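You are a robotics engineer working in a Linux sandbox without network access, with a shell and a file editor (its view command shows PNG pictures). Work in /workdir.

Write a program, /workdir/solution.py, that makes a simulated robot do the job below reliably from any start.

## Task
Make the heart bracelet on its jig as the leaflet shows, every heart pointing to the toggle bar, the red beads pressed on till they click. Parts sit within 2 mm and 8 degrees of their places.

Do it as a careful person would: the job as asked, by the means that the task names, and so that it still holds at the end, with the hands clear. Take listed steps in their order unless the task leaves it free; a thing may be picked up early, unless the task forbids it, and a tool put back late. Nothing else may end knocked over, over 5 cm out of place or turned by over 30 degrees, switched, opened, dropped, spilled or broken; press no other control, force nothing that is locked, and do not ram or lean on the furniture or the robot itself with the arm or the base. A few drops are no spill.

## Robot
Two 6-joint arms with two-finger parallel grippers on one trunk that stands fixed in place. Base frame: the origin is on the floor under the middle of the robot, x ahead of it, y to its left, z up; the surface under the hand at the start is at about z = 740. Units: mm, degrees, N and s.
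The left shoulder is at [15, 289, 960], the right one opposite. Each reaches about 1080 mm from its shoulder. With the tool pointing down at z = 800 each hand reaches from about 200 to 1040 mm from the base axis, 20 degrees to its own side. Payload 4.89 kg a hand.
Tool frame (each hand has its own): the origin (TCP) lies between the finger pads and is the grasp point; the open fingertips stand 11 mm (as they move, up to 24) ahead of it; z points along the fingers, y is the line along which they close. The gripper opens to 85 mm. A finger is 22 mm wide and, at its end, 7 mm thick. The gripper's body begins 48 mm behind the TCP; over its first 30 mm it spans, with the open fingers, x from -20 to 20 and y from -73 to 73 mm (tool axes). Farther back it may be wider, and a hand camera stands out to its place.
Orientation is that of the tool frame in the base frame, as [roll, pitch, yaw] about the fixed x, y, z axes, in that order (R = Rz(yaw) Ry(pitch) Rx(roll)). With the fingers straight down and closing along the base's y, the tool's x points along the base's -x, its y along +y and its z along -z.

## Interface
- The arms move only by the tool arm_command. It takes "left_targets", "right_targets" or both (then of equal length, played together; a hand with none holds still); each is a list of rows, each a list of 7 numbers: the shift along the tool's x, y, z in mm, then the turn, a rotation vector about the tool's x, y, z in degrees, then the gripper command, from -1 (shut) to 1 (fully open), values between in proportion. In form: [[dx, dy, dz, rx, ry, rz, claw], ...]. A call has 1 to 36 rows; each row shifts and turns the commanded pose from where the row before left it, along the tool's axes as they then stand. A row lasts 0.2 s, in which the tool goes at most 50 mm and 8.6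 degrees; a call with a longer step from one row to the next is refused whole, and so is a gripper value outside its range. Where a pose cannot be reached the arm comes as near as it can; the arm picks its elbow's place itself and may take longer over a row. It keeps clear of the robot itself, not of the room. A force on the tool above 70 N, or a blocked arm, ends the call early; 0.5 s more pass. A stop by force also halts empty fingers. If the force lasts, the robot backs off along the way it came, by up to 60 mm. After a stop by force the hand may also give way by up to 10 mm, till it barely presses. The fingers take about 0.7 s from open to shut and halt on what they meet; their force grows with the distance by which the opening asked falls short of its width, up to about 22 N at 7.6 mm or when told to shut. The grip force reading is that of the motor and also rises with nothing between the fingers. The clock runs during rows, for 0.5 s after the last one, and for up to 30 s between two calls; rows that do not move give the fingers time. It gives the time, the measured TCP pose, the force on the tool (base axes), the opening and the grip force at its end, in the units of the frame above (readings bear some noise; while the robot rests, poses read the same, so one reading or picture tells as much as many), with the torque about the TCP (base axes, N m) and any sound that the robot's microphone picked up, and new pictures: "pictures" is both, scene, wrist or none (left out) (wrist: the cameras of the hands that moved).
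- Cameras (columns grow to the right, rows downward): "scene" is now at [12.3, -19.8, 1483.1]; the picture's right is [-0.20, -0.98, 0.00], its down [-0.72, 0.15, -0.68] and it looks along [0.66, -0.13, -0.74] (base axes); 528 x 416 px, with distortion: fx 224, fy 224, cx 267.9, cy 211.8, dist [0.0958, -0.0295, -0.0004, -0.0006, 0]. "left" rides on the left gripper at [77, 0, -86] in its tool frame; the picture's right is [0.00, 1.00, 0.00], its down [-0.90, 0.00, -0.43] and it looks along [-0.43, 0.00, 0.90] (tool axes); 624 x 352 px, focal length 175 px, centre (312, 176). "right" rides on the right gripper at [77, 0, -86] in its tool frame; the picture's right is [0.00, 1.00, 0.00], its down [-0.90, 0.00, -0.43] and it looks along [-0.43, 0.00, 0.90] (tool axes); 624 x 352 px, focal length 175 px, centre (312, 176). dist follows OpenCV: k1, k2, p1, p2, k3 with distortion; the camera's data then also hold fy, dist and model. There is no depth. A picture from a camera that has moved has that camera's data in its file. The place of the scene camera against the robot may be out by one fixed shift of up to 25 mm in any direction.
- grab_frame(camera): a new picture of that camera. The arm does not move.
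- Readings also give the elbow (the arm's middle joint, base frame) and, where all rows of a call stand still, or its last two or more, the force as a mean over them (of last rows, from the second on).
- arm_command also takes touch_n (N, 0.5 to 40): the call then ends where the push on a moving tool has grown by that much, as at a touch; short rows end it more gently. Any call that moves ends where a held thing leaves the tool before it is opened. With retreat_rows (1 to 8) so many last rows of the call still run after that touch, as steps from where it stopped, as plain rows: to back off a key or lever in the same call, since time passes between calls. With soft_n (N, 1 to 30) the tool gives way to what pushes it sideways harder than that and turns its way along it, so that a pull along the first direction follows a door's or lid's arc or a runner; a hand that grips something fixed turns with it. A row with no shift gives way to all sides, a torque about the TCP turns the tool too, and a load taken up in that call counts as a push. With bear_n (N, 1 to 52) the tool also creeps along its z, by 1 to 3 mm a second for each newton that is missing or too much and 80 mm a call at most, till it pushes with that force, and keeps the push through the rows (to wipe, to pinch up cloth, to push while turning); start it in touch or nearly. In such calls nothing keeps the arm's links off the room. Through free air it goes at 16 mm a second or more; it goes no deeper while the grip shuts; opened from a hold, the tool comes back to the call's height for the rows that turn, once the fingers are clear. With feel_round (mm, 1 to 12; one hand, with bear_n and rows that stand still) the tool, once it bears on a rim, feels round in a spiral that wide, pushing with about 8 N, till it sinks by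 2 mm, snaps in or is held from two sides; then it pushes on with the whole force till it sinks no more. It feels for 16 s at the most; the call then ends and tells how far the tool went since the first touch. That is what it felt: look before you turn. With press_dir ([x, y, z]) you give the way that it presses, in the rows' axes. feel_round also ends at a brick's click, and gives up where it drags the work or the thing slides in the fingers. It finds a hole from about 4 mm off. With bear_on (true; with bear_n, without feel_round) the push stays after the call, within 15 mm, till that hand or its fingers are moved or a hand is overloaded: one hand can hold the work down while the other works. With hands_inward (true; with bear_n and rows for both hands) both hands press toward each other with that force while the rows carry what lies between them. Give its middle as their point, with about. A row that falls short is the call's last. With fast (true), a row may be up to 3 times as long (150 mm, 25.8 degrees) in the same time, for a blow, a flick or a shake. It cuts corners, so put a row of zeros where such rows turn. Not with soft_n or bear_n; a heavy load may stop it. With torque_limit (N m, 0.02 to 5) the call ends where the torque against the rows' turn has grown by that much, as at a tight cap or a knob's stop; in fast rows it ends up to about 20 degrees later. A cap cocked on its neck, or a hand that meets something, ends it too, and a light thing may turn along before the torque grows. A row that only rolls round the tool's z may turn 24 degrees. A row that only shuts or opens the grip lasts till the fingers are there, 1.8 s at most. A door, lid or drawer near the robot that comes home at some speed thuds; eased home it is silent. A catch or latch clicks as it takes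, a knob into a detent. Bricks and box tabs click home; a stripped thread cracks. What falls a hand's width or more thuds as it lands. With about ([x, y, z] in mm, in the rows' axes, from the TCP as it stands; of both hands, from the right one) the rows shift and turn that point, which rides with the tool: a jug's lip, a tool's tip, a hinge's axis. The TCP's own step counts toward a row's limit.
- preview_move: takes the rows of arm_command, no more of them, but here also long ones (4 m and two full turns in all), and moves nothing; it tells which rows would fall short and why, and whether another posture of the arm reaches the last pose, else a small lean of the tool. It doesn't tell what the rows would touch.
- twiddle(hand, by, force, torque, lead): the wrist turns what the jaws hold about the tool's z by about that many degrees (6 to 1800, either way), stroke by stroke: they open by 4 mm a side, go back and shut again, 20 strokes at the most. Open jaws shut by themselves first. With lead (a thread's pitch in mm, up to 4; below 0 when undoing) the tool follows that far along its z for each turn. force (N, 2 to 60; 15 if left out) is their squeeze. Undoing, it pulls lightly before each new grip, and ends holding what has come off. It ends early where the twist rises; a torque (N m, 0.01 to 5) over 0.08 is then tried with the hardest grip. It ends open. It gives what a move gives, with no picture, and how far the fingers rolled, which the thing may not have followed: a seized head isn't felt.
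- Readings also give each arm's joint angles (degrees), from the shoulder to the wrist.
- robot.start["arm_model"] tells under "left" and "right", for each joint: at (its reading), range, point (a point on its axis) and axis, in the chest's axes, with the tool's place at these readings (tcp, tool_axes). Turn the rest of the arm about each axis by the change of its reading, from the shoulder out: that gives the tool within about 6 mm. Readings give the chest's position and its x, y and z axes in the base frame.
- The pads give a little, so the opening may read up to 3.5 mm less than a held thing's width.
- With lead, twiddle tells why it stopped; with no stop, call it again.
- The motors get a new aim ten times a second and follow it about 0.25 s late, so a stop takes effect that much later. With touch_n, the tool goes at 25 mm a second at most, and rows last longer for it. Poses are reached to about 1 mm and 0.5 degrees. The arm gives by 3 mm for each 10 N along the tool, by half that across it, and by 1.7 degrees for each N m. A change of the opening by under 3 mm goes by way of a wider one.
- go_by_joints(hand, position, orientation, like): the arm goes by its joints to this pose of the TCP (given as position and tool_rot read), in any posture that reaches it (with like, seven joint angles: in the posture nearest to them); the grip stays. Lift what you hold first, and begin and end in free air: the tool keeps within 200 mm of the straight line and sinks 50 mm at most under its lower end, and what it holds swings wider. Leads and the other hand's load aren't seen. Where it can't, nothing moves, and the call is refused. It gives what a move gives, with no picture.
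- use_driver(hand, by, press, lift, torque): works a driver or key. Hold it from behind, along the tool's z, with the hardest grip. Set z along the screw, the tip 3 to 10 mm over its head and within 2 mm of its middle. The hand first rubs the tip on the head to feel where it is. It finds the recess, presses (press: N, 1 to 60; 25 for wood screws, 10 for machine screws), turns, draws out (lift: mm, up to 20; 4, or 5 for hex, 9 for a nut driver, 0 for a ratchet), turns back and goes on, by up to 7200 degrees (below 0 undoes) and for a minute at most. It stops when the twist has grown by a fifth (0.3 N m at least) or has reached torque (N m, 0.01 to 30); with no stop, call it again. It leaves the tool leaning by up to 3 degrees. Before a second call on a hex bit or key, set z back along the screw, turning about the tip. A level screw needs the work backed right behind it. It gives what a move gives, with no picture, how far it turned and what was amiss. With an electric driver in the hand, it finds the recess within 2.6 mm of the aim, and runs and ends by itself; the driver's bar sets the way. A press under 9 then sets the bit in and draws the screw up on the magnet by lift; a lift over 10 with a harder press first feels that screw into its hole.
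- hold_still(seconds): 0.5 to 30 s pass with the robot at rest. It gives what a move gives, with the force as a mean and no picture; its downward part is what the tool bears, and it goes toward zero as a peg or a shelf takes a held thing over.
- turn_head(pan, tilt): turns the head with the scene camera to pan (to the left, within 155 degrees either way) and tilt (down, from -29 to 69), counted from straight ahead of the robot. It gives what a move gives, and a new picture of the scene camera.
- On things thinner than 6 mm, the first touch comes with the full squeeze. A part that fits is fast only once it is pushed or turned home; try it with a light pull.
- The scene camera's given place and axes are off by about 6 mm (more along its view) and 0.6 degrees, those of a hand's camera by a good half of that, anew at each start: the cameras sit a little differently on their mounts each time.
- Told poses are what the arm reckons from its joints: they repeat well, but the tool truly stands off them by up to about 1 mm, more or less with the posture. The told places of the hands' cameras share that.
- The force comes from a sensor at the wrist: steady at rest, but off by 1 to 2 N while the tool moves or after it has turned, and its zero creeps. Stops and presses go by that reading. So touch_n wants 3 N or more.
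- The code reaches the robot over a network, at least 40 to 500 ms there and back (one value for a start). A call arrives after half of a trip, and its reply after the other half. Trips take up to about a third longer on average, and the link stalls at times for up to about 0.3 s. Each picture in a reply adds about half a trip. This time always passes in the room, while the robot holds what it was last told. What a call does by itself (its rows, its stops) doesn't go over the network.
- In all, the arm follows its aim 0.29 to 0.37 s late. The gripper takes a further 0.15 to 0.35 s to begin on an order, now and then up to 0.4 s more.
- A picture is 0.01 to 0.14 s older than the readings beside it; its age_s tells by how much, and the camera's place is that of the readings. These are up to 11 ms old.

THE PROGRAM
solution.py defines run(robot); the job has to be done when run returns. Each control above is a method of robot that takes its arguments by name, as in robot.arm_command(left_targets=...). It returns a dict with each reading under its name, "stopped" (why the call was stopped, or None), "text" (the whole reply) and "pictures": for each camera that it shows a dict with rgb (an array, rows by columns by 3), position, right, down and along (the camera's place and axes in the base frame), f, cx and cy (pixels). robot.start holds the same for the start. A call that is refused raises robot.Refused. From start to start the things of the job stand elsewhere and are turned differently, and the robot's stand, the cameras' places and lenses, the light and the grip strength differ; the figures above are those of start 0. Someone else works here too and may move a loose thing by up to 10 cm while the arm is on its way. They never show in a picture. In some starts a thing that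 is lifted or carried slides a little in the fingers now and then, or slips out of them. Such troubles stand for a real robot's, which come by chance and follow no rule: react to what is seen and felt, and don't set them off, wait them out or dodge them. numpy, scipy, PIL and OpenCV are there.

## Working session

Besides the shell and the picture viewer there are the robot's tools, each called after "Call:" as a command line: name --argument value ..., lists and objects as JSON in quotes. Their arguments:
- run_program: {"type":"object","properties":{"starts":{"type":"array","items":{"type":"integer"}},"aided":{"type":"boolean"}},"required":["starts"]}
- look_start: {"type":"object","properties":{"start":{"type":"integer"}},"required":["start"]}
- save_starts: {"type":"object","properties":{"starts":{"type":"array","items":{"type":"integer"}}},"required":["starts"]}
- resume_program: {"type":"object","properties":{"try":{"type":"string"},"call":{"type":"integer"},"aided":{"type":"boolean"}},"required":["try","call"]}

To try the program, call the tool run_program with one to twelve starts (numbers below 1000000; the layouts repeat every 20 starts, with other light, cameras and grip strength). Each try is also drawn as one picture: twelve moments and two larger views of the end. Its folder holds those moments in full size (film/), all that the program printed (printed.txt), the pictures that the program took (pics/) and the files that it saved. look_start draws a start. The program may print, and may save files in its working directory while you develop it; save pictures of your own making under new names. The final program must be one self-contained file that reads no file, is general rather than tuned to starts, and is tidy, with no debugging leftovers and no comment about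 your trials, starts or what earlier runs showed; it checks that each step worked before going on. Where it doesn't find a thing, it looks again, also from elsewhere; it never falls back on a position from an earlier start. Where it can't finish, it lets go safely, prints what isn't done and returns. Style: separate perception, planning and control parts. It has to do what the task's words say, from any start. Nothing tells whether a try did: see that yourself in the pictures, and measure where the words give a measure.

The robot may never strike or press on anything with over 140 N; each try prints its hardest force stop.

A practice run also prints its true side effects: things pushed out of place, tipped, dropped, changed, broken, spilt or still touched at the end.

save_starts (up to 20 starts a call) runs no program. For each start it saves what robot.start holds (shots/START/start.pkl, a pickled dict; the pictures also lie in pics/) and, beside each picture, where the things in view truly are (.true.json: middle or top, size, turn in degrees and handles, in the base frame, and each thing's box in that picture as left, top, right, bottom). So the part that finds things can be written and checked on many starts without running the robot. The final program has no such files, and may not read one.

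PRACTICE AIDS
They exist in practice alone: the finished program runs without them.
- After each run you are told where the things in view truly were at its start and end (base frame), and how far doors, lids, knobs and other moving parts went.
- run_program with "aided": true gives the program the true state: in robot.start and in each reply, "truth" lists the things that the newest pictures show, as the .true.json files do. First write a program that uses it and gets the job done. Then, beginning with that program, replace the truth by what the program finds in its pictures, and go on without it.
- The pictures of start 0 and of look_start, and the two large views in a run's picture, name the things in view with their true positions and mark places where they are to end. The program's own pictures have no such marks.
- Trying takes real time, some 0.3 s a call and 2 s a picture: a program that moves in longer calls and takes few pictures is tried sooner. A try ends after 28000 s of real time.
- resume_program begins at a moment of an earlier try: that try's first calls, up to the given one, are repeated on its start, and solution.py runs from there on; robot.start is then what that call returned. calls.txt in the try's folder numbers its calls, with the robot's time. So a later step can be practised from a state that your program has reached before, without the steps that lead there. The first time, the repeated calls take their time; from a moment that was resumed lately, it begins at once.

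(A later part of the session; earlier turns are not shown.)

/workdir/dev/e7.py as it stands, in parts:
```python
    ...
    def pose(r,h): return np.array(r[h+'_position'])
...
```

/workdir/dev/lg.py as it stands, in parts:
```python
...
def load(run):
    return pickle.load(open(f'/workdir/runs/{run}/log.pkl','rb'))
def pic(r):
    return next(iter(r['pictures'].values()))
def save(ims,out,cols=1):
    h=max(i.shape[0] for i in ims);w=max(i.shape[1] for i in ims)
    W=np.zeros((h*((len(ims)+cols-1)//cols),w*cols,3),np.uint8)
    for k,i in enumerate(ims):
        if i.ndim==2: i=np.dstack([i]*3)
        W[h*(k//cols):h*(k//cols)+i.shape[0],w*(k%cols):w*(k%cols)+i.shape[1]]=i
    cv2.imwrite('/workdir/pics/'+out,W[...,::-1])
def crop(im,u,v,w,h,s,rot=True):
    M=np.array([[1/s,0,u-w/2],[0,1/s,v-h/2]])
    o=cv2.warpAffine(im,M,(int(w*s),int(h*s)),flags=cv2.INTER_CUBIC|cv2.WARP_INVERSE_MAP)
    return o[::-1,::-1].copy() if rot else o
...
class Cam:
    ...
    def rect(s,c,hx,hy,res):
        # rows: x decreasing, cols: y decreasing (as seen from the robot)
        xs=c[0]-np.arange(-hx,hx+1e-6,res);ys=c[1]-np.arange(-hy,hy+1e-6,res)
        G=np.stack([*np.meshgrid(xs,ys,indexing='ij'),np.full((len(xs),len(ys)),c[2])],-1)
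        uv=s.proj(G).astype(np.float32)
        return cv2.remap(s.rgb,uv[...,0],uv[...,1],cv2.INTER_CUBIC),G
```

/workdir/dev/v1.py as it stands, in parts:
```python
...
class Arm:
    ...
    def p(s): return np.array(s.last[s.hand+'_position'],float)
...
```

```bash
cd /workdir; cat > dev/a3.py <<'E'
import sys; sys.path.insert(0,'dev')
from lg import *
L=load('011_start1')
for tag,r in L:
    if tag in('bead2_src','bead3_src','stud3_src'):
        print(tag,len(r['truth']))
        for t in r['truth']: print('   ',t['name'],t['centre'])
ims=[pic(r)['rgb'] for tag,r in L if tag in('bead2_src','bead3_src','stud3_src','bead2_after')]
save(ims,'a3.png',2)
E
python dev/a3.py
```

```text
stud3_src 14
    link stud [640.0, 150.0, 783.0]
    link stud [640.0, 86.0, 783.0]
    link stud [585.0, -198.0, 765.0]
    link stud [585.0, -234.0, 765.0]
    link stud [585.0, -270.0, 765.0]
    toggle bar [587.0, 205.0, 762.0]
    cap bead [665.0, -90.0, 766.0]
    cap bead [665.0, -126.0, 766.0]
    cap bead [665.0, -198.0, 766.0]
    cap bead [665.0, -234.0, 766.0]
    cap bead [665.0, -270.0, 766.0]
    work board [650.0, 70.0, 750.0]
    bracelet jig [640.0, 70.0, 765.0]
    leaflet [920.0, 70.0, 873.0]
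bead2_src 16
    link stud [640.0, 150.0, 783.0]
    link stud [640.0, 118.0, 783.0]
    link stud [640.0, 86.0, 783.0]
    link stud [640.0, 54.0, 783.0]
    link stud [640.0, 22.0, 783.0]
    link stud [640.0, -10.0, 783.0]
    gold heart link [640.0, 133.0, 780.0]
    copper heart link [640.0, 101.0, 782.0]
    silver heart link [640.0, 69.0, 780.0]
    copper heart link [640.0, 37.0, 782.0]
    gold heart link [640.0, 6.0, 780.0]
    toggle bar [641.0, -17.0, 782.0]
    toggle ring [641.0, 159.0, 782.0]
    cap bead [640.0, 150.0, 788.0]
    cap bead [640.0, 118.0, 788.0]
    cap bead [665.0, -162.0, 766.0]
bead3_src 16
    link stud [641.0, 150.0, 783.0]
    link stud [640.0, 118.0, 783.0]
    link stud [640.0, 86.0, 783.0]
    link stud [640.0, 54.0, 783.0]
    link stud [640.0, 22.0, 783.0]
    link stud [640.0, -10.0, 783.0]
    gold heart link [641.0, 134.0, 780.0]
    copper heart link [640.0, 102.0, 782.0]
    silver heart link [640.0, 70.0, 780.0]
    copper heart link [640.0, 38.0, 782.0]
    gold heart link [641.0, 6.0, 780.0]
    toggle bar [641.0, -17.0, 782.0]
    toggle ring [641.0, 159.0, 782.0]
    cap bead [641.0, 150.0, 788.0]
    cap bead [640.0, 118.0, 788.0]
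    cap bead [640.0, 86.0, 788.0]
```

```bash
cd /workdir; cat > dev/a4.py <<'E'
import sys; sys.path.insert(0,'dev')
from lg import *
ims=[]
for s in [1,3,6,16,17,18]:
    D=dict(load(f'011_start{s}'))
    for tag in ['silver_src','silver_grip','silver_hover','ring_hover','bar_hover']:
        ims.append(crop(pic(D[tag])['rgb'],312,205,90,80,3.4))
save(ims,'a4.png',5)
for s,tags in [(17,['stud1','stud5','bead0']),(18,['stud1','ring']),(16,['cop2','stud1','bead1']),(3,['gold1','stud4','gold2'])]:
    D=dict(load(f'011_start{s}'))
    for t in tags:
        for ph in ['src','grip','hover']:
            r=D[t+'_'+ph];h='right' if t[:4] in('stud','bead') else 'left';p=np.array(r[h+'_position'])
            nm={'stud':'stud','bead':'bead','ring':'ring','cop2':'copper','gold':'gold'}[t[:4]]
            c=[x for x in r['truth'] if nm in x['name']]
            x=min(c,key=lambda x:np.linalg.norm(np.array(x['centre'])-p))
            print(s,t,ph,r['time'],p,x['centre'],x['yaw'],x['tilt'],r[h+'_opening'])
E
python dev/a4.py
```

```text
17 stud1 src 64.9 [ 660.3 -226.3  820.1] [635.0, -226.0, 765.0] -90.0 0 11.9
17 stud1 grip 68.8 [ 641.2 -226.4  788.1] [635.0, -226.0, 765.0] -90.0 0 4.1
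17 stud1 hover 71.0 [696.   18.2 812. ] [689.0, 18.0, 790.0] -64.0 0 4.1
17 stud5 src 136.9 [ 660.2 -371.   819.8] [635.0, -370.0, 765.0] -90.0 0 11.9
17 stud5 grip 140.8 [ 641.3 -370.   788.1] [635.0, -370.0, 765.0] -90.0 0 4.1
17 stud5 hover 143.2 [ 696.5 -109.7  812.7] [690.0, -109.0, 790.0] -59.0 0 4.1
17 bead0 src 297.5 [ 740.9 -191.5  821.2] [715.0, -190.0, 766.0] -90.0 0 22.1
17 bead0 grip 301.2 [ 718.9 -190.1  787.6] [715.0, -190.0, 766.0] -90.0 1 11.6
17 bead0 hover 303.4 [694.4  49.9 819.1] [691.0, 50.0, 799.0] -66.0 1 11.6
18 stud1 src 77.2 [ 660.3 -225.6  820.4] [635.0, -226.0, 765.0] -90.0 0 12.0
18 stud1 grip 81.1 [ 640.9 -225.7  787.9] [635.0, -226.0, 765.0] -90.0 1 4.0
18 stud1 hover 83.9 [695.4  18.6 811.8] [690.0, 19.0, 790.0] -67.0 0 4.0
18 ring src 300.3 [659.6 285.4 819.6] [635.0, 285.0, 762.0] -180.0 0 26.9
18 ring grip 304.1 [630.5 285.1 781.8] [635.0, 285.0, 762.0] 180.0 2 17.9
18 ring hover 309.2 [690.7  63.8 812.9] [689.0, 58.0, 795.0] 70.0 4 17.6
16 cop2 src 248.2 [660.4 224.7 821.2] [635.0, 225.0, 762.0] -180.0 0 37.7
16 cop2 grip 251.1 [641.4 224.9 784. ] [635.0, 225.0, 762.0] -180.0 1 28.9
16 cop2 hover 255.4 [690.  -56.  814.3] [690.0, -62.0, 792.0] -84.0 0 28.9
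16 stud1 src 64.8 [ 659.7 -225.8  819.4] [635.0, -226.0, 765.0] -90.0 0 12.0
16 stud1 grip 71.5 [ 641.1 -225.6  787.7] [635.0, -226.0, 765.0] -90.0 0 3.9
16 stud1 hover 73.8 [694.   11.4 818. ] [690.0, 50.0, 783.0] -90.0 0 0.0
16 bead1 src 340.2 [ 739.9 -226.1  822.7] [715.0, -226.0, 766.0] -90.0 0 21.6
16 bead1 grip 343.3 [ 717.3 -225.5  794. ] [715.0, -226.0, 766.0] -90.0 0 0.0
16 bead1 hover 344.4 [ 718.7 -222.6  812.4] [715.0, -226.0, 766.0] -90.0 0 0.0
3 gold1 src 147.9 [739.8 304.4 820.4] [715.0, 305.0, 762.0] -180.0 0 37.7
3 gold1 grip 150.8 [721.6 304.7 783.1] [715.0, 305.0, 762.0] 180.0 1 28.8
3 gold1 hover 155.2 [690.6  91.  814. ] [690.0, 83.0, 793.0] -95.0 0 28.8
3 stud4 src 113.7 [ 659.2 -284.1  820. ] [635.0, -284.0, 765.0] -90.0 0 12.0
3 stud4 grip 116.8 [ 640.5 -284.   788. ] [635.0, -284.0, 765.0] -90.0 1 4.1
3 stud4 hover 119.3 [695.8 -27.4 811.8] [691.0, -28.0, 789.0] -75.0 1 4.1
3 gold2 src 189.6 [659.8 214.8 820.2] [635.0, 215.0, 762.0] -180.0 0 37.9
3 gold2 grip 192.5 [640.9 214.6 783.9] [635.0, 214.0, 762.0] 180.0 1 28.8
3 gold2 hover 196.6 [667.5 -35.2 823.6] [661.0, 35.0, 764.0] -120.0 0 0.0
```

View /workdir/pics/a4.png

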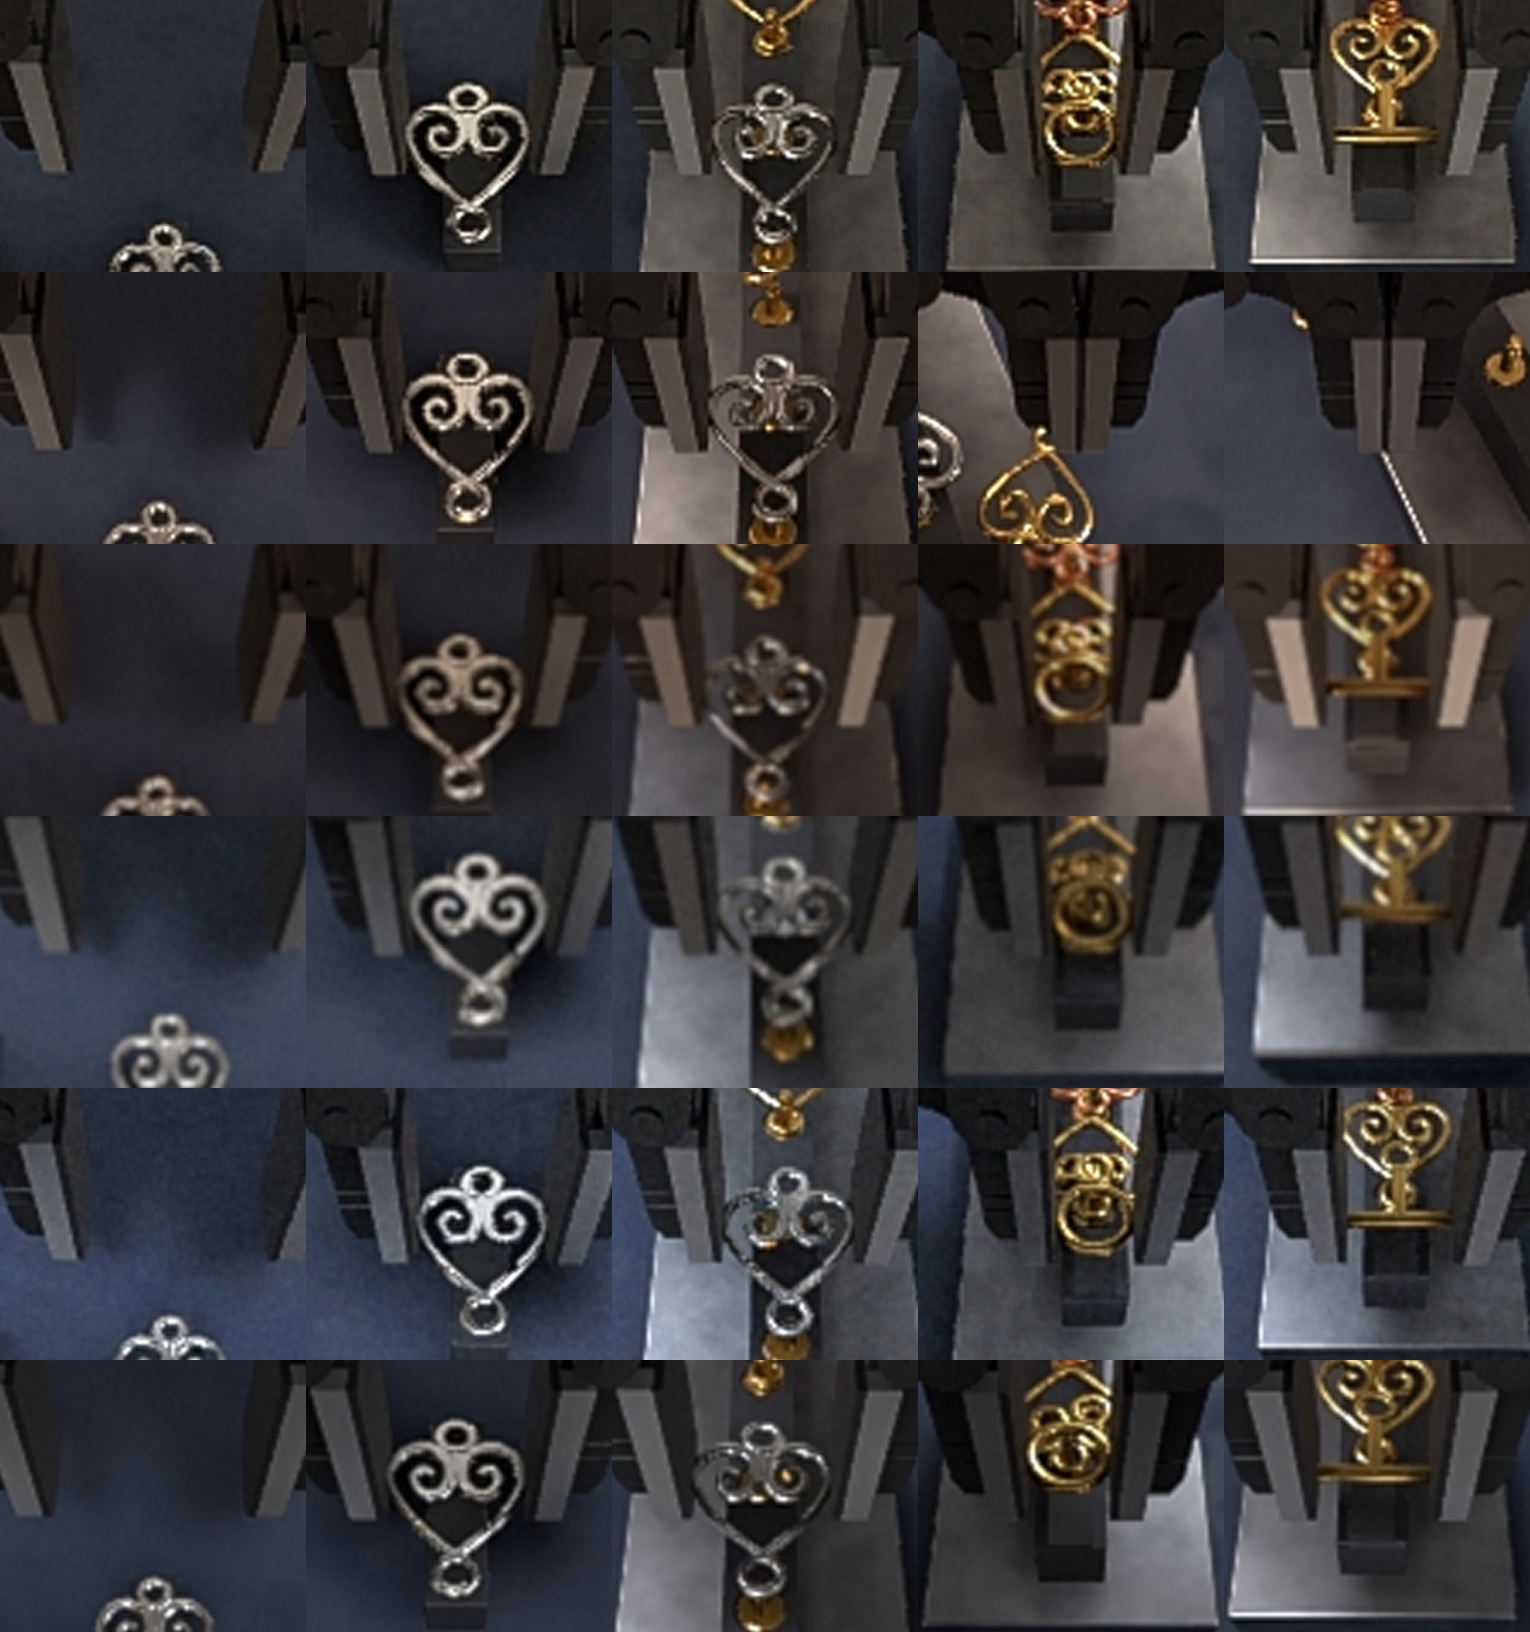

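```bash
cd /workdir; cat > dev/a5.py <<'E'
import sys; sys.path.insert(0,'dev')
from lg import *
ims=[]
for s,tag in [(16,'survey_left'),(16,'survey_right'),(16,'stud3_src'),(16,'bead0_src'),(3,'gold2_after'),(3,'bead1_src'),(6,'done'),(17,'links')]:
    D=dict(load(f'011_start{s}'))
    ims.append(cv2.resize(pic(D[tag])['rgb'][::-1,::-1],None,fx=1.4,fy=1.4,interpolation=cv2.INTER_CUBIC))
save(ims,'a5.png',2)
E
python dev/a5.py
```

```text
(no output)
```

View /workdir/pics/a5.png

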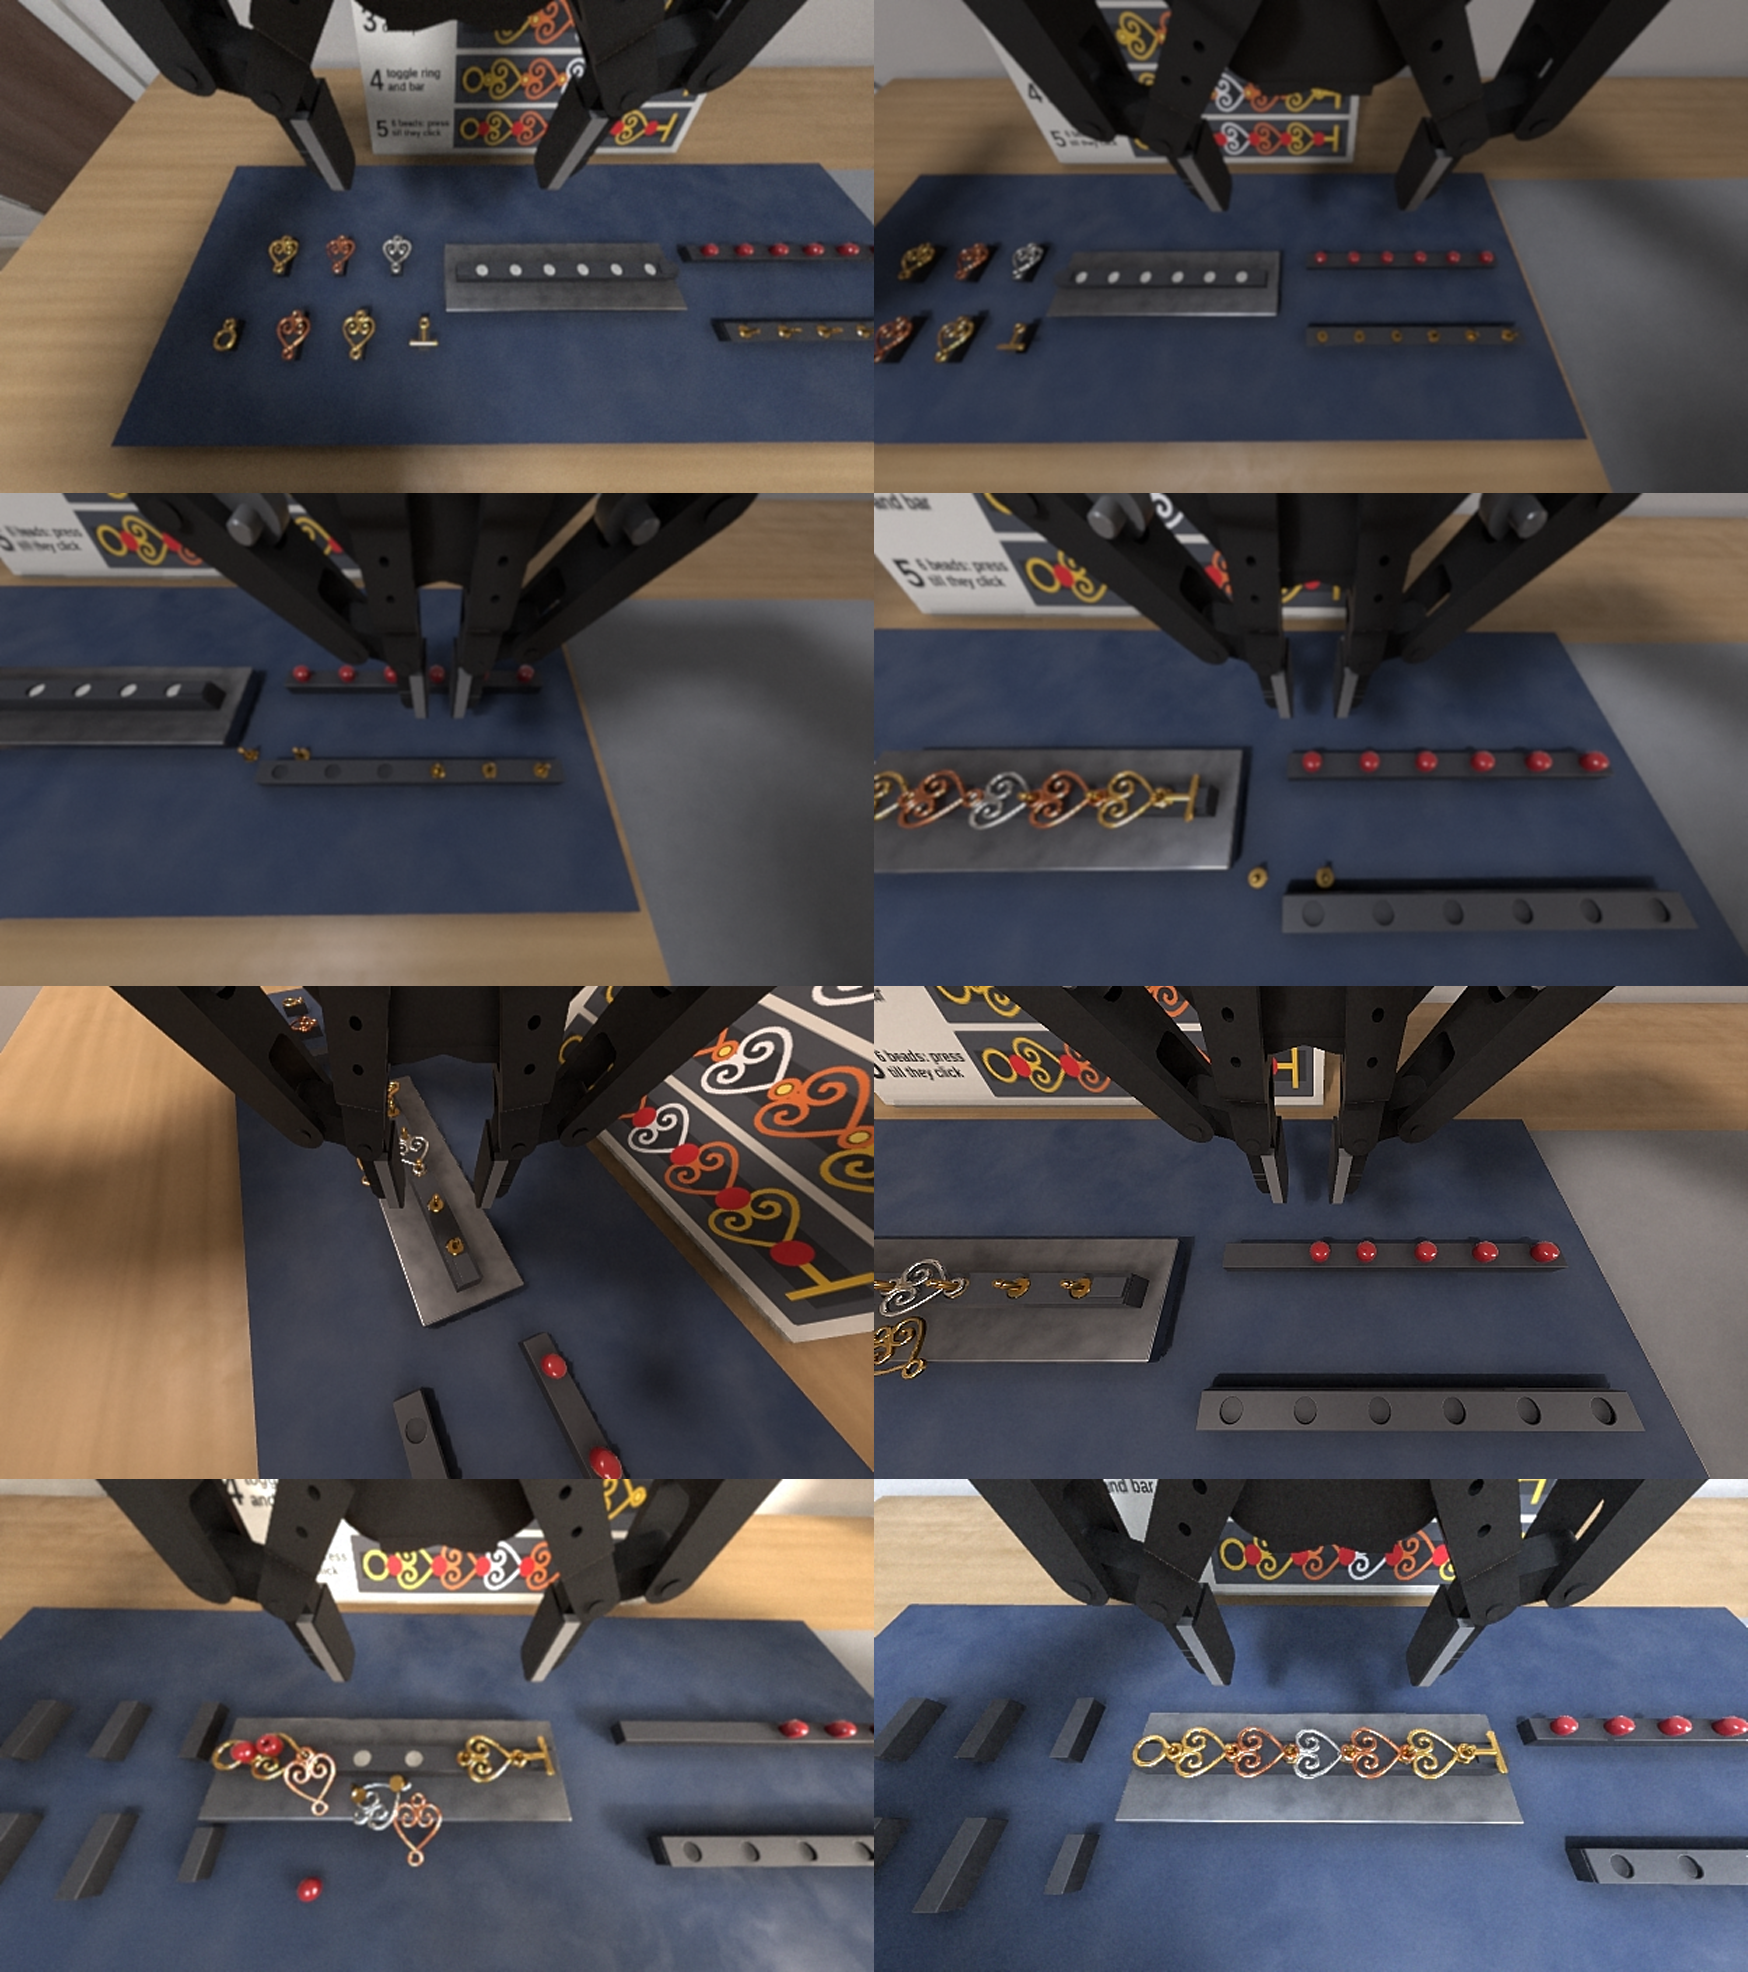

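```bash
cd /workdir; ls runs/011_start1/pics | head -8; ls runs/011_start1/pics | wc -l; ls runs/011_start1/film; cat > dev/a6.py <<'E'
import sys; sys.path.insert(0,'dev')
from lg import *
L=load('011_start3')
st=L[0][1]
print(st.keys())
m=st['arm_model']
for h in m:
    print(h, type(m[h]))
    for k,v in (m[h].items() if isinstance(m[h],dict) else []):
        if isinstance(v,list) and isinstance(v[0],dict):
            for j in v: print('   ',j)
        else: print('  ',k,v)
for tag,r in L:
    if tag=='calib': continue
    b=[t['centre'] for t in r['truth'] if 'bead' in t['name'] and abs(t['centre'][1]+180)<10]
    if b and r['time']<70: print(tag,r['time'],b)
print(L[1][1]['truth'][0]); print(L[1][1].keys()); print(pic(L[1][1]).keys())
for s in [1,3,6,16,17,18]:
    first={}
    for tag,r in load(f'011_start{s}'):
        if tag=='calib': continue
        for t in r['truth']:
            if t['size'][0]>50 or t['size'][1]>50:
                k=t['name'];v=(tuple(t['centre']),t['yaw'])
                if k not in first or (np.abs(np.subtract(v[0],first[k][0])).max()>2): print(s,tag,k,v,t['size']) if k in first or s==1 else 0; first[k]=v
E
python dev/a6.py
```

```text
000_left.json
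000_left.png
000_right.json
000_right.png
000_scene.json
000_scene.png
002_left.json
002_left.png
190
00_0s.png
01_23s.png
02_51s.png
03_85s.png
04_109s.png
05_138s.png
06_175s.png
07_221s.png
08_276s.png
09_380s.png
10_471s.png
11_557s.png
dict_keys(['stopped', 'text', 'time', 'left_position', 'left_tool_rot', 'left_force', 'left_moment', 'left_opening', 'left_grasp_force', 'left_joint angles', 'left_elbow', 'right_position', 'right_tool_rot', 'right_force', 'right_moment', 'right_opening', 'right_grasp_force', 'right_joint angles', 'right_elbow', 'chest position', 'chest axes', 'head pan, tilt', 'truth', 'pictures', 'arm_model'])
left <class 'dict'>
   at [13.87, 6.76, 0.0, 101.05, 107.82, 90.0, 13.9]
   range [[-170.0, 170.0], [-95.0, 112.0], [0.0, 0.0], [2.0, 164.0], [-66.0, 273.0], [-170.0, 170.0], [-175.0, 175.0]]
   point [[60.0, 420.0, 0.0], [26.9, 286.0, 0.0], [26.9, 286.0, 0.0], [106.9, 401.2, 422.0], [469.2, 311.7, 302.2], [438.8, 188.4, 302.2], [535.9, 164.5, 202.2]]
   axis [[0.0, 0.0, -1.0], [0.2397, 0.9708, 0.0], [0.0, 0.0, 0.0], [0.2397, 0.9708, 0.0], [-0.2397, -0.9708, 0.0], [0.9708, -0.2397, 0.0003], [-0.0003, 0.0001, 1.0]]
   slides [False, False, False, False, False, False, False]
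   tcp [535.9, 164.5, 60.1]
   tool_axes [[-1.0, -0.0004, -0.0003], [-0.0004, 1.0, -0.0001], [0.0003, -0.0001, -1.0]]
right <class 'dict'>
   at [-8.76, 17.82, 0.0, 90.28, 108.08, 89.99, -8.8]
   range [[-170.0, 170.0], [-95.0, 112.0], [0.0, 0.0], [2.0, 164.0], [-66.0, 273.0], [-170.0, 170.0], [-175.0, 175.0]]
   point [[60.0, -420.0, 0.0], [81.0, -283.6, 0.0], [81.0, -283.6, 0.0], [189.6, -432.9, 404.6], [557.8, -489.6, 282.8], [577.2, -364.1, 282.8], [676.0, -379.3, 182.8]]
   axis [[0.0, 0.0, 1.0], [0.1523, 0.9883, 0.0], [0.0, 0.0, 0.0], [0.1523, 0.9883, 0.0], [-0.1523, -0.9883, 0.0], [-0.9883, 0.1523, 0.0003], [-0.0003, 0.0002, -1.0]]
   slides [False, False, False, False, False, False, False]
   tcp [676.0, -379.3, 40.8]
   tool_axes [[-1.0, -0.0007, 0.0003], [-0.0007, 1.0, 0.0002], [-0.0003, 0.0002, -1.0]]
start 0.0 [[715.0, -184.0, 766.0]]
survey_left 3.0 [[715.0, -184.0, 766.0]]
cal_left_0_60 4.8 [[715.0, -184.0, 766.0]]
cal_left_0_0 6.2 [[715.0, -184.0, 766.0]]
cal_left_90_0 7.9 [[715.0, -184.0, 766.0]]
cal_left_90_50 9.3 [[715.0, -184.0, 766.0]]
cal_left_-90_50 14.9 [[715.0, -184.0, 766.0]]
cal_left_-90_0 16.2 [[715.0, -184.0, 766.0]]
survey_right 28.4 [[715.0, -184.0, 766.0]]
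cal_right_0_60 30.3 [[715.0, -184.0, 766.0]]
cal_right_0_0 32.6 [[715.0, -184.0, 766.0]]
cal_right_-90_50 41.3 [[715.0, -184.0, 766.0]]
stud0_src 51.0 [[715.0, -184.0, 766.0]]
stud0_hover 57.3 [[715.0, -184.0, 766.0]]
stud0_after 64.0 [[715.0, -184.0, 766.0]]
stud1_src 66.4 [[715.0, -184.0, 766.0]]
{'name': 'link stud', 'centre': [635.0, -140.0, 765.0], 'size': [10.0, 10.0, 13.0], 'yaw': -90.0, 'tilt': 0, 'foot_top_z': [759.0, 772.0]}
dict_keys(['stopped', 'text', 'time', 'left_position', 'left_tool_rot', 'left_force', 'left_moment', 'left_opening', 'left_grasp_force', 'left_joint angles', 'left_elbow', 'right_position', 'right_tool_rot', 'right_force', 'right_moment', 'right_opening', 'right_grasp_force', 'right_joint angles', 'right_elbow', "left joints allow a turn about the tool's z of", 'chest position', 'chest axes', 'head pan, tilt', 'truth', 'pictures'])
dict_keys(['position', 'right', 'down', 'along', 'f', 'cx', 'cy', 'age_s', 'rgb'])
1 start bracelet jig ((640.0, 70.0, 765.0), -90.0) [230.0, 70.0, 32.0]
1 start work board ((650.0, 70.0, 750.0), -90.0) [780.0, 300.0, 21.0]
1 start leaflet ((920.0, 70.0, 873.0), -90.0) [420.0, 193.0, 265.0]
```

```bash
cd /workdir; cat >> dev/lg.py <<'E'
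JS={1:(640,70),3:(690,20),6:(640,-80),16:(690,-30),17:(690,-30),18:(690,-30),4:(640,-80),12:(690,-30)}
def cams011(s):
    L=load(f'011_start{s}');cal={r[0]:(r[1],r[2]) for t,r in L if t=='calib'};out={}
    for t,r in L:
        if t in('calib','start'): continue
        h=next(iter(r['pictures']));x,z=cal[h]
        out[t]=Cam(r['pictures'][h],x[:6],-np.array([x[6],x[7],z-778]));out[t].r=r;out[t].hand=h
    return out
E
cat > dev/a7.py <<'E'
import sys; sys.path.insert(0,'dev')
from lg import *
acc={}
for s in [1,6,16,17,18,3]:
    C=cams011(s);J=np.array([*JS[s],0.])
    def add(k,tag,X,hx=26,hy=20,res=.1):
        im,_=C[tag].rect(J+X,hx,hy,res);im=im.astype(np.float32);acc.setdefault(k,[]).append(im/np.percentile(im[...,0],97)*220)
    for tag,X in [('gold1',[25,285]),('silver',[25,165]),('gold2',[-55,195]),('cop1',[25,225]),('cop2',[-55,255])][:3 if s==3 else 5]:
        add('heart',tag+'_src',[*X,762.1])
    if s!=3:
        add('ring','ring_src',[-55,315,762.1]);add('bar','bar_src',[-53,135,762.1])
    add('kit','survey_left',[0,190,761],110,170,.5);add('kit2','survey_right',[0,-190,761],110,200,.5)
ims=[]
for k in ['heart','ring','bar']:
    m=np.clip(np.mean(acc[k],0),0,255).astype(np.uint8)
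    for g in range(-25,26,5):
        c=(0,255,0) if g==0 else (0,90,0)
        for t in range(0,520,10): m[260+g*10,t%400]=c
        if abs(g)<20:
            for t in range(0,520,10): m[t,200+g*10]=c
    ims.append(m)
save(ims,'a7.png',3)
ims=[]
for k,hy in [('kit',170),('kit2',200)]:
    m=np.clip(np.mean(acc[k],0)*.8,0,255).astype(np.uint8)
    m[0::20,0::20]=(0,255,0);m[220,::4]=(255,255,0);m[::4,hy*2]=(255,255,0)
    ims.append(m)
save(ims,'a7b.png',2)
E
python dev/a7.py
```

```text
(no output)
```

View /workdir/pics/a7.png

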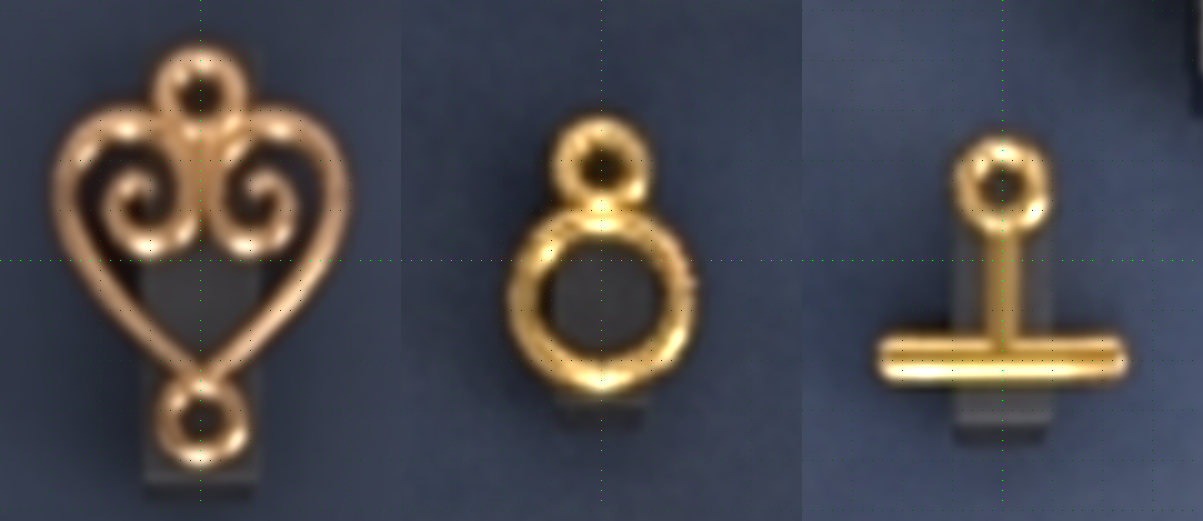

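View /workdir/pics/a7b.png

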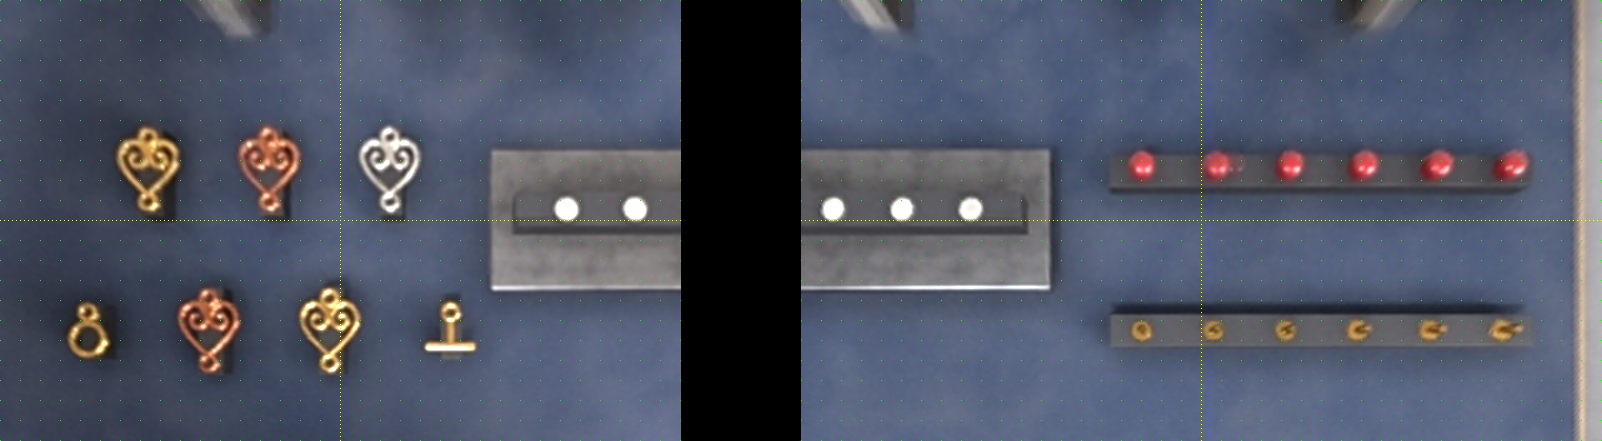

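```bash
mkdir -p /workdir/src; cd /workdir; cat > src/p0_head.py <<'E'
"""Make the heart bracelet on its jig, as the leaflet shows.

The file has four parts: what is known of the kit, perception, planning and control.
Lengths are in mm, angles in degrees, forces in N.
"""
from dataclasses import dataclass, field, replace
from itertools import product

import cv2
import numpy as np
from scipy.interpolate import CubicSpline
from scipy.ndimage import gaussian_filter1d, map_coordinates
from scipy.optimize import least_squares
from scipy.spatial.transform import Rotation

# ======================================================================================
# Geometry and the kit
# ======================================================================================

UP = np.array([0.0, 0.0, 1.0])
LEVEL = np.array([1.0, 1.0, 0.0])
TABLE_HEIGHT = 740.0


def turn(vector):
    """The rotation matrix of a rotation vector."""
    return Rotation.from_rotvec(np.asarray(vector, float), degrees=True).as_matrix()


def wrap(angle, period=360.0):
    return (angle + period / 2) % period - period / 2


def length(vector):
    return np.linalg.norm(vector, axis=-1)


def unit(vector):
    return vector / length(vector)[..., None]


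class Pose:
    """A rigid placement. Calling it takes points from its own frame to the outer one."""

    def __init__(self, position=(0, 0, 0), axes=None, yaw=0.0):
        self.position = np.array(position, float)
        self.axes = turn(UP * yaw) if axes is None else axes

    def __call__(self, points):
        return np.asarray(points, float) @ self.axes.T + self.position

    def __matmul__(self, other):
        return Pose(self(other.position), self.axes @ other.axes)

    def local(self, points):
        return (np.asarray(points, float) - self.position) @ self.axes

    def inverse(self):
        return Pose(self.local((0, 0, 0)), self.axes.T)

    def shifted(self, shift):
        return Pose(self.position + shift, self.axes)

    @property
    def yaw(self):
        return np.degrees(np.arctan2(self.axes[1, 0], self.axes[0, 0]))

    @property
    def tilt(self):
        return np.degrees(np.arccos(np.clip(self.axes[2, 2], -1, 1)))


def strand(points, radius, z=0.0):
    """Balls (x, y, z, radius) strung along a smooth curve through points of a level plane."""
    points = np.asarray(points, float)
    way = np.r_[0, np.cumsum(length(np.diff(points, axis=0)))]
    xy = CubicSpline(way, points)(np.linspace(0, way[-1], int(way[-1] / 0.9) + 2))
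    return np.c_[xy, np.full(len(xy), z), np.full(len(xy), radius)]


def hoop(x, span, radius, z=0.0):
    """Balls on a level circle of radius `span` round (x, 0)."""
    angles = np.linspace(0, 2 * np.pi, 2 * int(np.pi * span / 0.9) + 2, endpoint=False)
    return np.array([(x + span * np.cos(a), span * np.sin(a), z, radius) for a in angles])


@dataclass(frozen=True, eq=False)
class Shape:
    """A kind of part, as a union of balls."""
    name: str
    balls: np.ndarray
    rest: float                 # height of its origin over the surface that it rests on
    eyelets: tuple = ()         # x of each eyelet; parts without any are round about their z

    @property
    def is_link(self):
        return bool(self.eyelets)

    @property
    def extent(self):
        return (length(self.balls[:, :3]) + self.balls[:, 3]).max()


WIRE = 1.1
HALF_HEART = np.array([(-12.6, 0.2), (-8.7, 4.5), (-4.7, 8.3), (-0.3, 11.5), (3.3, 13.0), (6.5, 13.4),
                       (9.8, 12.6), (12.3, 10.2), (13.3, 7.0), (12.5, 3.8), (10.3, 1.7), (7.3, 1.2),
                       (4.3, 1.3), (2.0, 2.6), (1.1, 5.0), (2.1, 7.5), (4.6, 8.5), (6.7, 7.7), (7.2, 5.7)])
HEART = Shape("heart", np.vstack([strand(HALF_HEART, WIRE), strand(HALF_HEART * (1, -1), WIRE),
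                                  hoop(16, 3.6, WIRE), hoop(-16, 3.6, WIRE)]), WIRE, (16.0, -16.0))
RING = Shape("toggle ring", np.vstack([hoop(-4.1, 7.9, WIRE), hoop(9, 3.6, WIRE)]), WIRE, (9.0,))
BAR = Shape("toggle bar", np.vstack([hoop(7, 3.6, WIRE), strand([(3.4, 0), (-9, 0)], 1.3),
                                     strand([(-9.5, -10.9), (-9.5, 10.9)], WIRE),
                                     strand([(-11.1, -10.9), (-11.1, 10.9)], WIRE)]), WIRE, (7.0,))
STUD = Shape("stud", np.vstack([hoop(0, 4, 1), hoop(0, 2.3, 1),
                                [(0, 0, z, 2) for z in np.arange(1.0, 9.1)], [(0, 0, 10.8, 1.2)]]), 1.0)
BEAD = Shape("bead", hoop(0, 1, 5), 5.0)

# The jig's frame has its origin on top of the rail between the middle pockets;
# its y runs along the rail to the end where the toggle ring goes.
POCKETS = (80.0, 48.0, 16.0, -16.0, -48.0, -80.0)
POCKET_DEPTH, POCKET_RADIUS = 2.0, 5.0
PLATE_HALF = np.array([35.0, 115.0])
TABLE_Z, BOARD_Z, HOLDER_Z, PLATE_Z = -39.0, -30.0, -18.0, -16.0
BOARD_MIDDLE, BOARD_HALF = np.array([10.0, 0.0]), np.array([150.0, 390.0])
BLOCKS = np.array(                               # middle x, y, half size x, y, top
    [(*BOARD_MIDDLE, *BOARD_HALF, BOARD_Z), (0, 0, *PLATE_HALF, PLATE_Z), (0, 0, 8, 103, 0),
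     (0, 95, 7, 8, 2), (0, -95, 7, 8, 2), (280, 0, 97, 210, 230),               # end steps, leaflet
     (-55, -250, 8, 105, HOLDER_Z), (25, -250, 8, 105, HOLDER_Z),               # rails of studs and beads
     (-55, 135, 15, 5, HOLDER_Z), (-55, 315, 14, 5, HOLDER_Z)]                  # stands of the links
    + [(x, y, 22, 5.5, HOLDER_Z) for x, y in ((25, 165), (25, 225), (25, 285), (-55, 195), (-55, 255))])


def ground(points, margin=0.0):
    """The height of the bare kit under points of the jig's frame; `margin` widens every block."""
    points = np.asarray(points, float)[..., None, :2]
    inside = (np.abs(points - BLOCKS[:, :2]) <= BLOCKS[:, 2:4] + margin).all(-1)
    return np.where(inside, BLOCKS[:, 4], TABLE_Z).max(-1)


@dataclass(eq=False)
class Part:
    shape: Shape
    colour: str
    pose: Pose
    score: float = 1.0

    @property
    def name(self):
        return f"{self.colour} {self.shape.name}"

    @property
    def balls(self):
        return np.c_[self.pose(self.shape.balls[:, :3]), self.shape.balls[:, 3]]

    def placed(self, pose):
        return replace(self, pose=pose)


# The leaflet's steps, with each part's place in the jig's frame. A heart's point is at its -x.
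LEAFLET = (
    [Part(STUD, "gold", Pose((0, y, STUD.rest - POCKET_DEPTH))) for y in POCKETS]
    + [Part(HEART, colour, Pose((0, y, WIRE), yaw=90)) for colour, y in (("gold", 64), ("silver", 0), ("gold", -64))]
    + [Part(HEART, "copper", Pose((0, y, 3 * WIRE), yaw=90)) for y in (32, -32)]
    + [Part(RING, "gold", Pose((0, POCKETS[0] + RING.eyelets[0], 3 * WIRE), yaw=-90)),
       Part(BAR, "gold", Pose((0, POCKETS[-1] - BAR.eyelets[0], 3 * WIRE), yaw=90))]
    + [Part(BEAD, "red", Pose((0, y, 4 * WIRE + BEAD.rest))) for y in POCKETS])


E
cat > dev/a8.py <<'E'
import sys,pickle; sys.path.insert(0,'dev')
from lg import *
# colour statistics: board, grey things, metals
def lg(c): c=np.asarray(c,float)+8; return np.log(c[...,0]/c[...,1]),np.log(c[...,2]/c[...,1])
for s in [1,3,6,16,17,18]:
    C=cams011(s);J=np.array([*JS[s],0.])
    def col(tag,X,h=2,q=None):
        im,_=C[tag].rect(J+X,h,h,.5);p=im.reshape(-1,3).astype(float)
        if q: p=p[p[:,0]>np.percentile(p[:,0],q)]
        return np.median(p,0)
    for tag,items in [('silver_src',[('board',[-15,190,749],12,0),('silver',[30,165,762],13,70),('copper',[30,225,762],13,70),('gold',[-50,195,762],13,70),('plate',[22,100,763],8,0),('ped',[21,165,761],1.5,0)]),
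                      ('bead1_src',[('board',[-15,-230,749],12,0),('bead',[25,-232,767],3,0),('rail',[25,-250,761],3,0)]),('stud1_src',[('board',[-100,-230,749],12,0),('stud',[-55,-232,762],3,0)])]:
        b=None;o=f'{s:2d} {tag:10s}'
        for n,X,h,q in items:
            c=col(tag,X,h,q);v=np.array(lg(c))
            if b is None: b=v;o+=f' board {c.astype(int)} {v}'
            else: o+=f' | {n} {int(c[0])} {v-b}'
        print(o)
E
python dev/a8.py
```

```text
 1 silver_src board [39 43 51] [-0.08  0.15] | silver 148 [ 0.13 -0.22] | copper 152 [ 0.51 -0.45] | gold 141 [ 0.29 -0.64] | plate 84 [ 0.14 -0.2 ] | ped 39 [ 0.15 -0.17]
 1 bead1_src  board [66 73 91] [-0.09  0.2 ] | bead 164 [ 1.14 -0.17] | rail 67 [ 0.13 -0.17]
 1 stud1_src  board [72 79 95] [-0.08  0.17] | stud 119 [ 0.38 -0.84]
 3 silver_src board [40 41 49] [-0.02  0.15] | silver 140 [ 0.11 -0.23] | copper 138 [ 0.5  -0.45] | gold 128 [ 0.31 -0.67] | plate 81 [ 0.11 -0.23] | ped 52 [ 0.11 -0.17]
 3 bead1_src  board [61 65 80] [-0.06  0.19] | bead 157 [ 1.23 -0.15] | rail 62 [ 0.12 -0.17]
 3 stud1_src  board [63 66 80] [-0.04  0.17] | stud 98 [ 0.37 -0.87]
 6 silver_src board [42 43 52] [-0.02  0.16] | silver 127 [ 0.12 -0.25] | copper 116 [ 0.55 -0.48] | gold 133 [ 0.24 -0.61] | plate 71 [ 0.16 -0.25] | ped 41 [ 0.13 -0.19]
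 6 bead1_src  board [65 71 87] [-0.08  0.18] | bead 175 [ 1.25 -0.12] | rail 69 [ 0.15 -0.18]
 6 stud1_src  board [72 78 92] [-0.07  0.15] | stud 97 [ 0.37 -0.77]
16 silver_src board [50 58 76] [-0.13  0.24] | silver 148 [ 0.14 -0.26] | copper 148 [ 0.54 -0.48] | gold 155 [ 0.3  -0.66] | plate 91 [ 0.14 -0.21] | ped 59 [ 0.1  -0.18]
16 bead1_src  board [48 55 73] [-0.12  0.25] | bead 133 [ 1.12 -0.18] | rail 48 [ 0.12 -0.18]
16 stud1_src  board [53 60 77] [-0.11  0.22] | stud 85 [ 0.36 -0.86]
17 silver_src board [51 62 84] [-0.17  0.27] | silver 160 [ 0.14 -0.25] | copper 154 [ 0.5  -0.45] | gold 172 [ 0.3  -0.64] | plate 94 [ 0.14 -0.21] | ped 58 [ 0.08 -0.14]
17 bead1_src  board [59 72 98] [-0.18  0.28] | bead 155 [ 1.18 -0.14] | rail 62 [ 0.14 -0.18]
17 stud1_src  board [ 62  75 100] [-0.17  0.26] | stud 115 [ 0.38 -0.88]
18 silver_src board [43 49 65] [-0.11  0.25] | silver 126 [ 0.13 -0.26] | copper 128 [ 0.5  -0.47] | gold 140 [ 0.29 -0.65] | plate 69 [ 0.12 -0.23] | ped 47 [ 0.11 -0.18]
18 bead1_src  board [65 75 97] [-0.13  0.24] | bead 156 [ 1.22 -0.12] | rail 64 [ 0.11 -0.17]
18 stud1_src  board [66 76 97] [-0.13  0.22] | stud 97 [ 0.41 -0.9 ]
```

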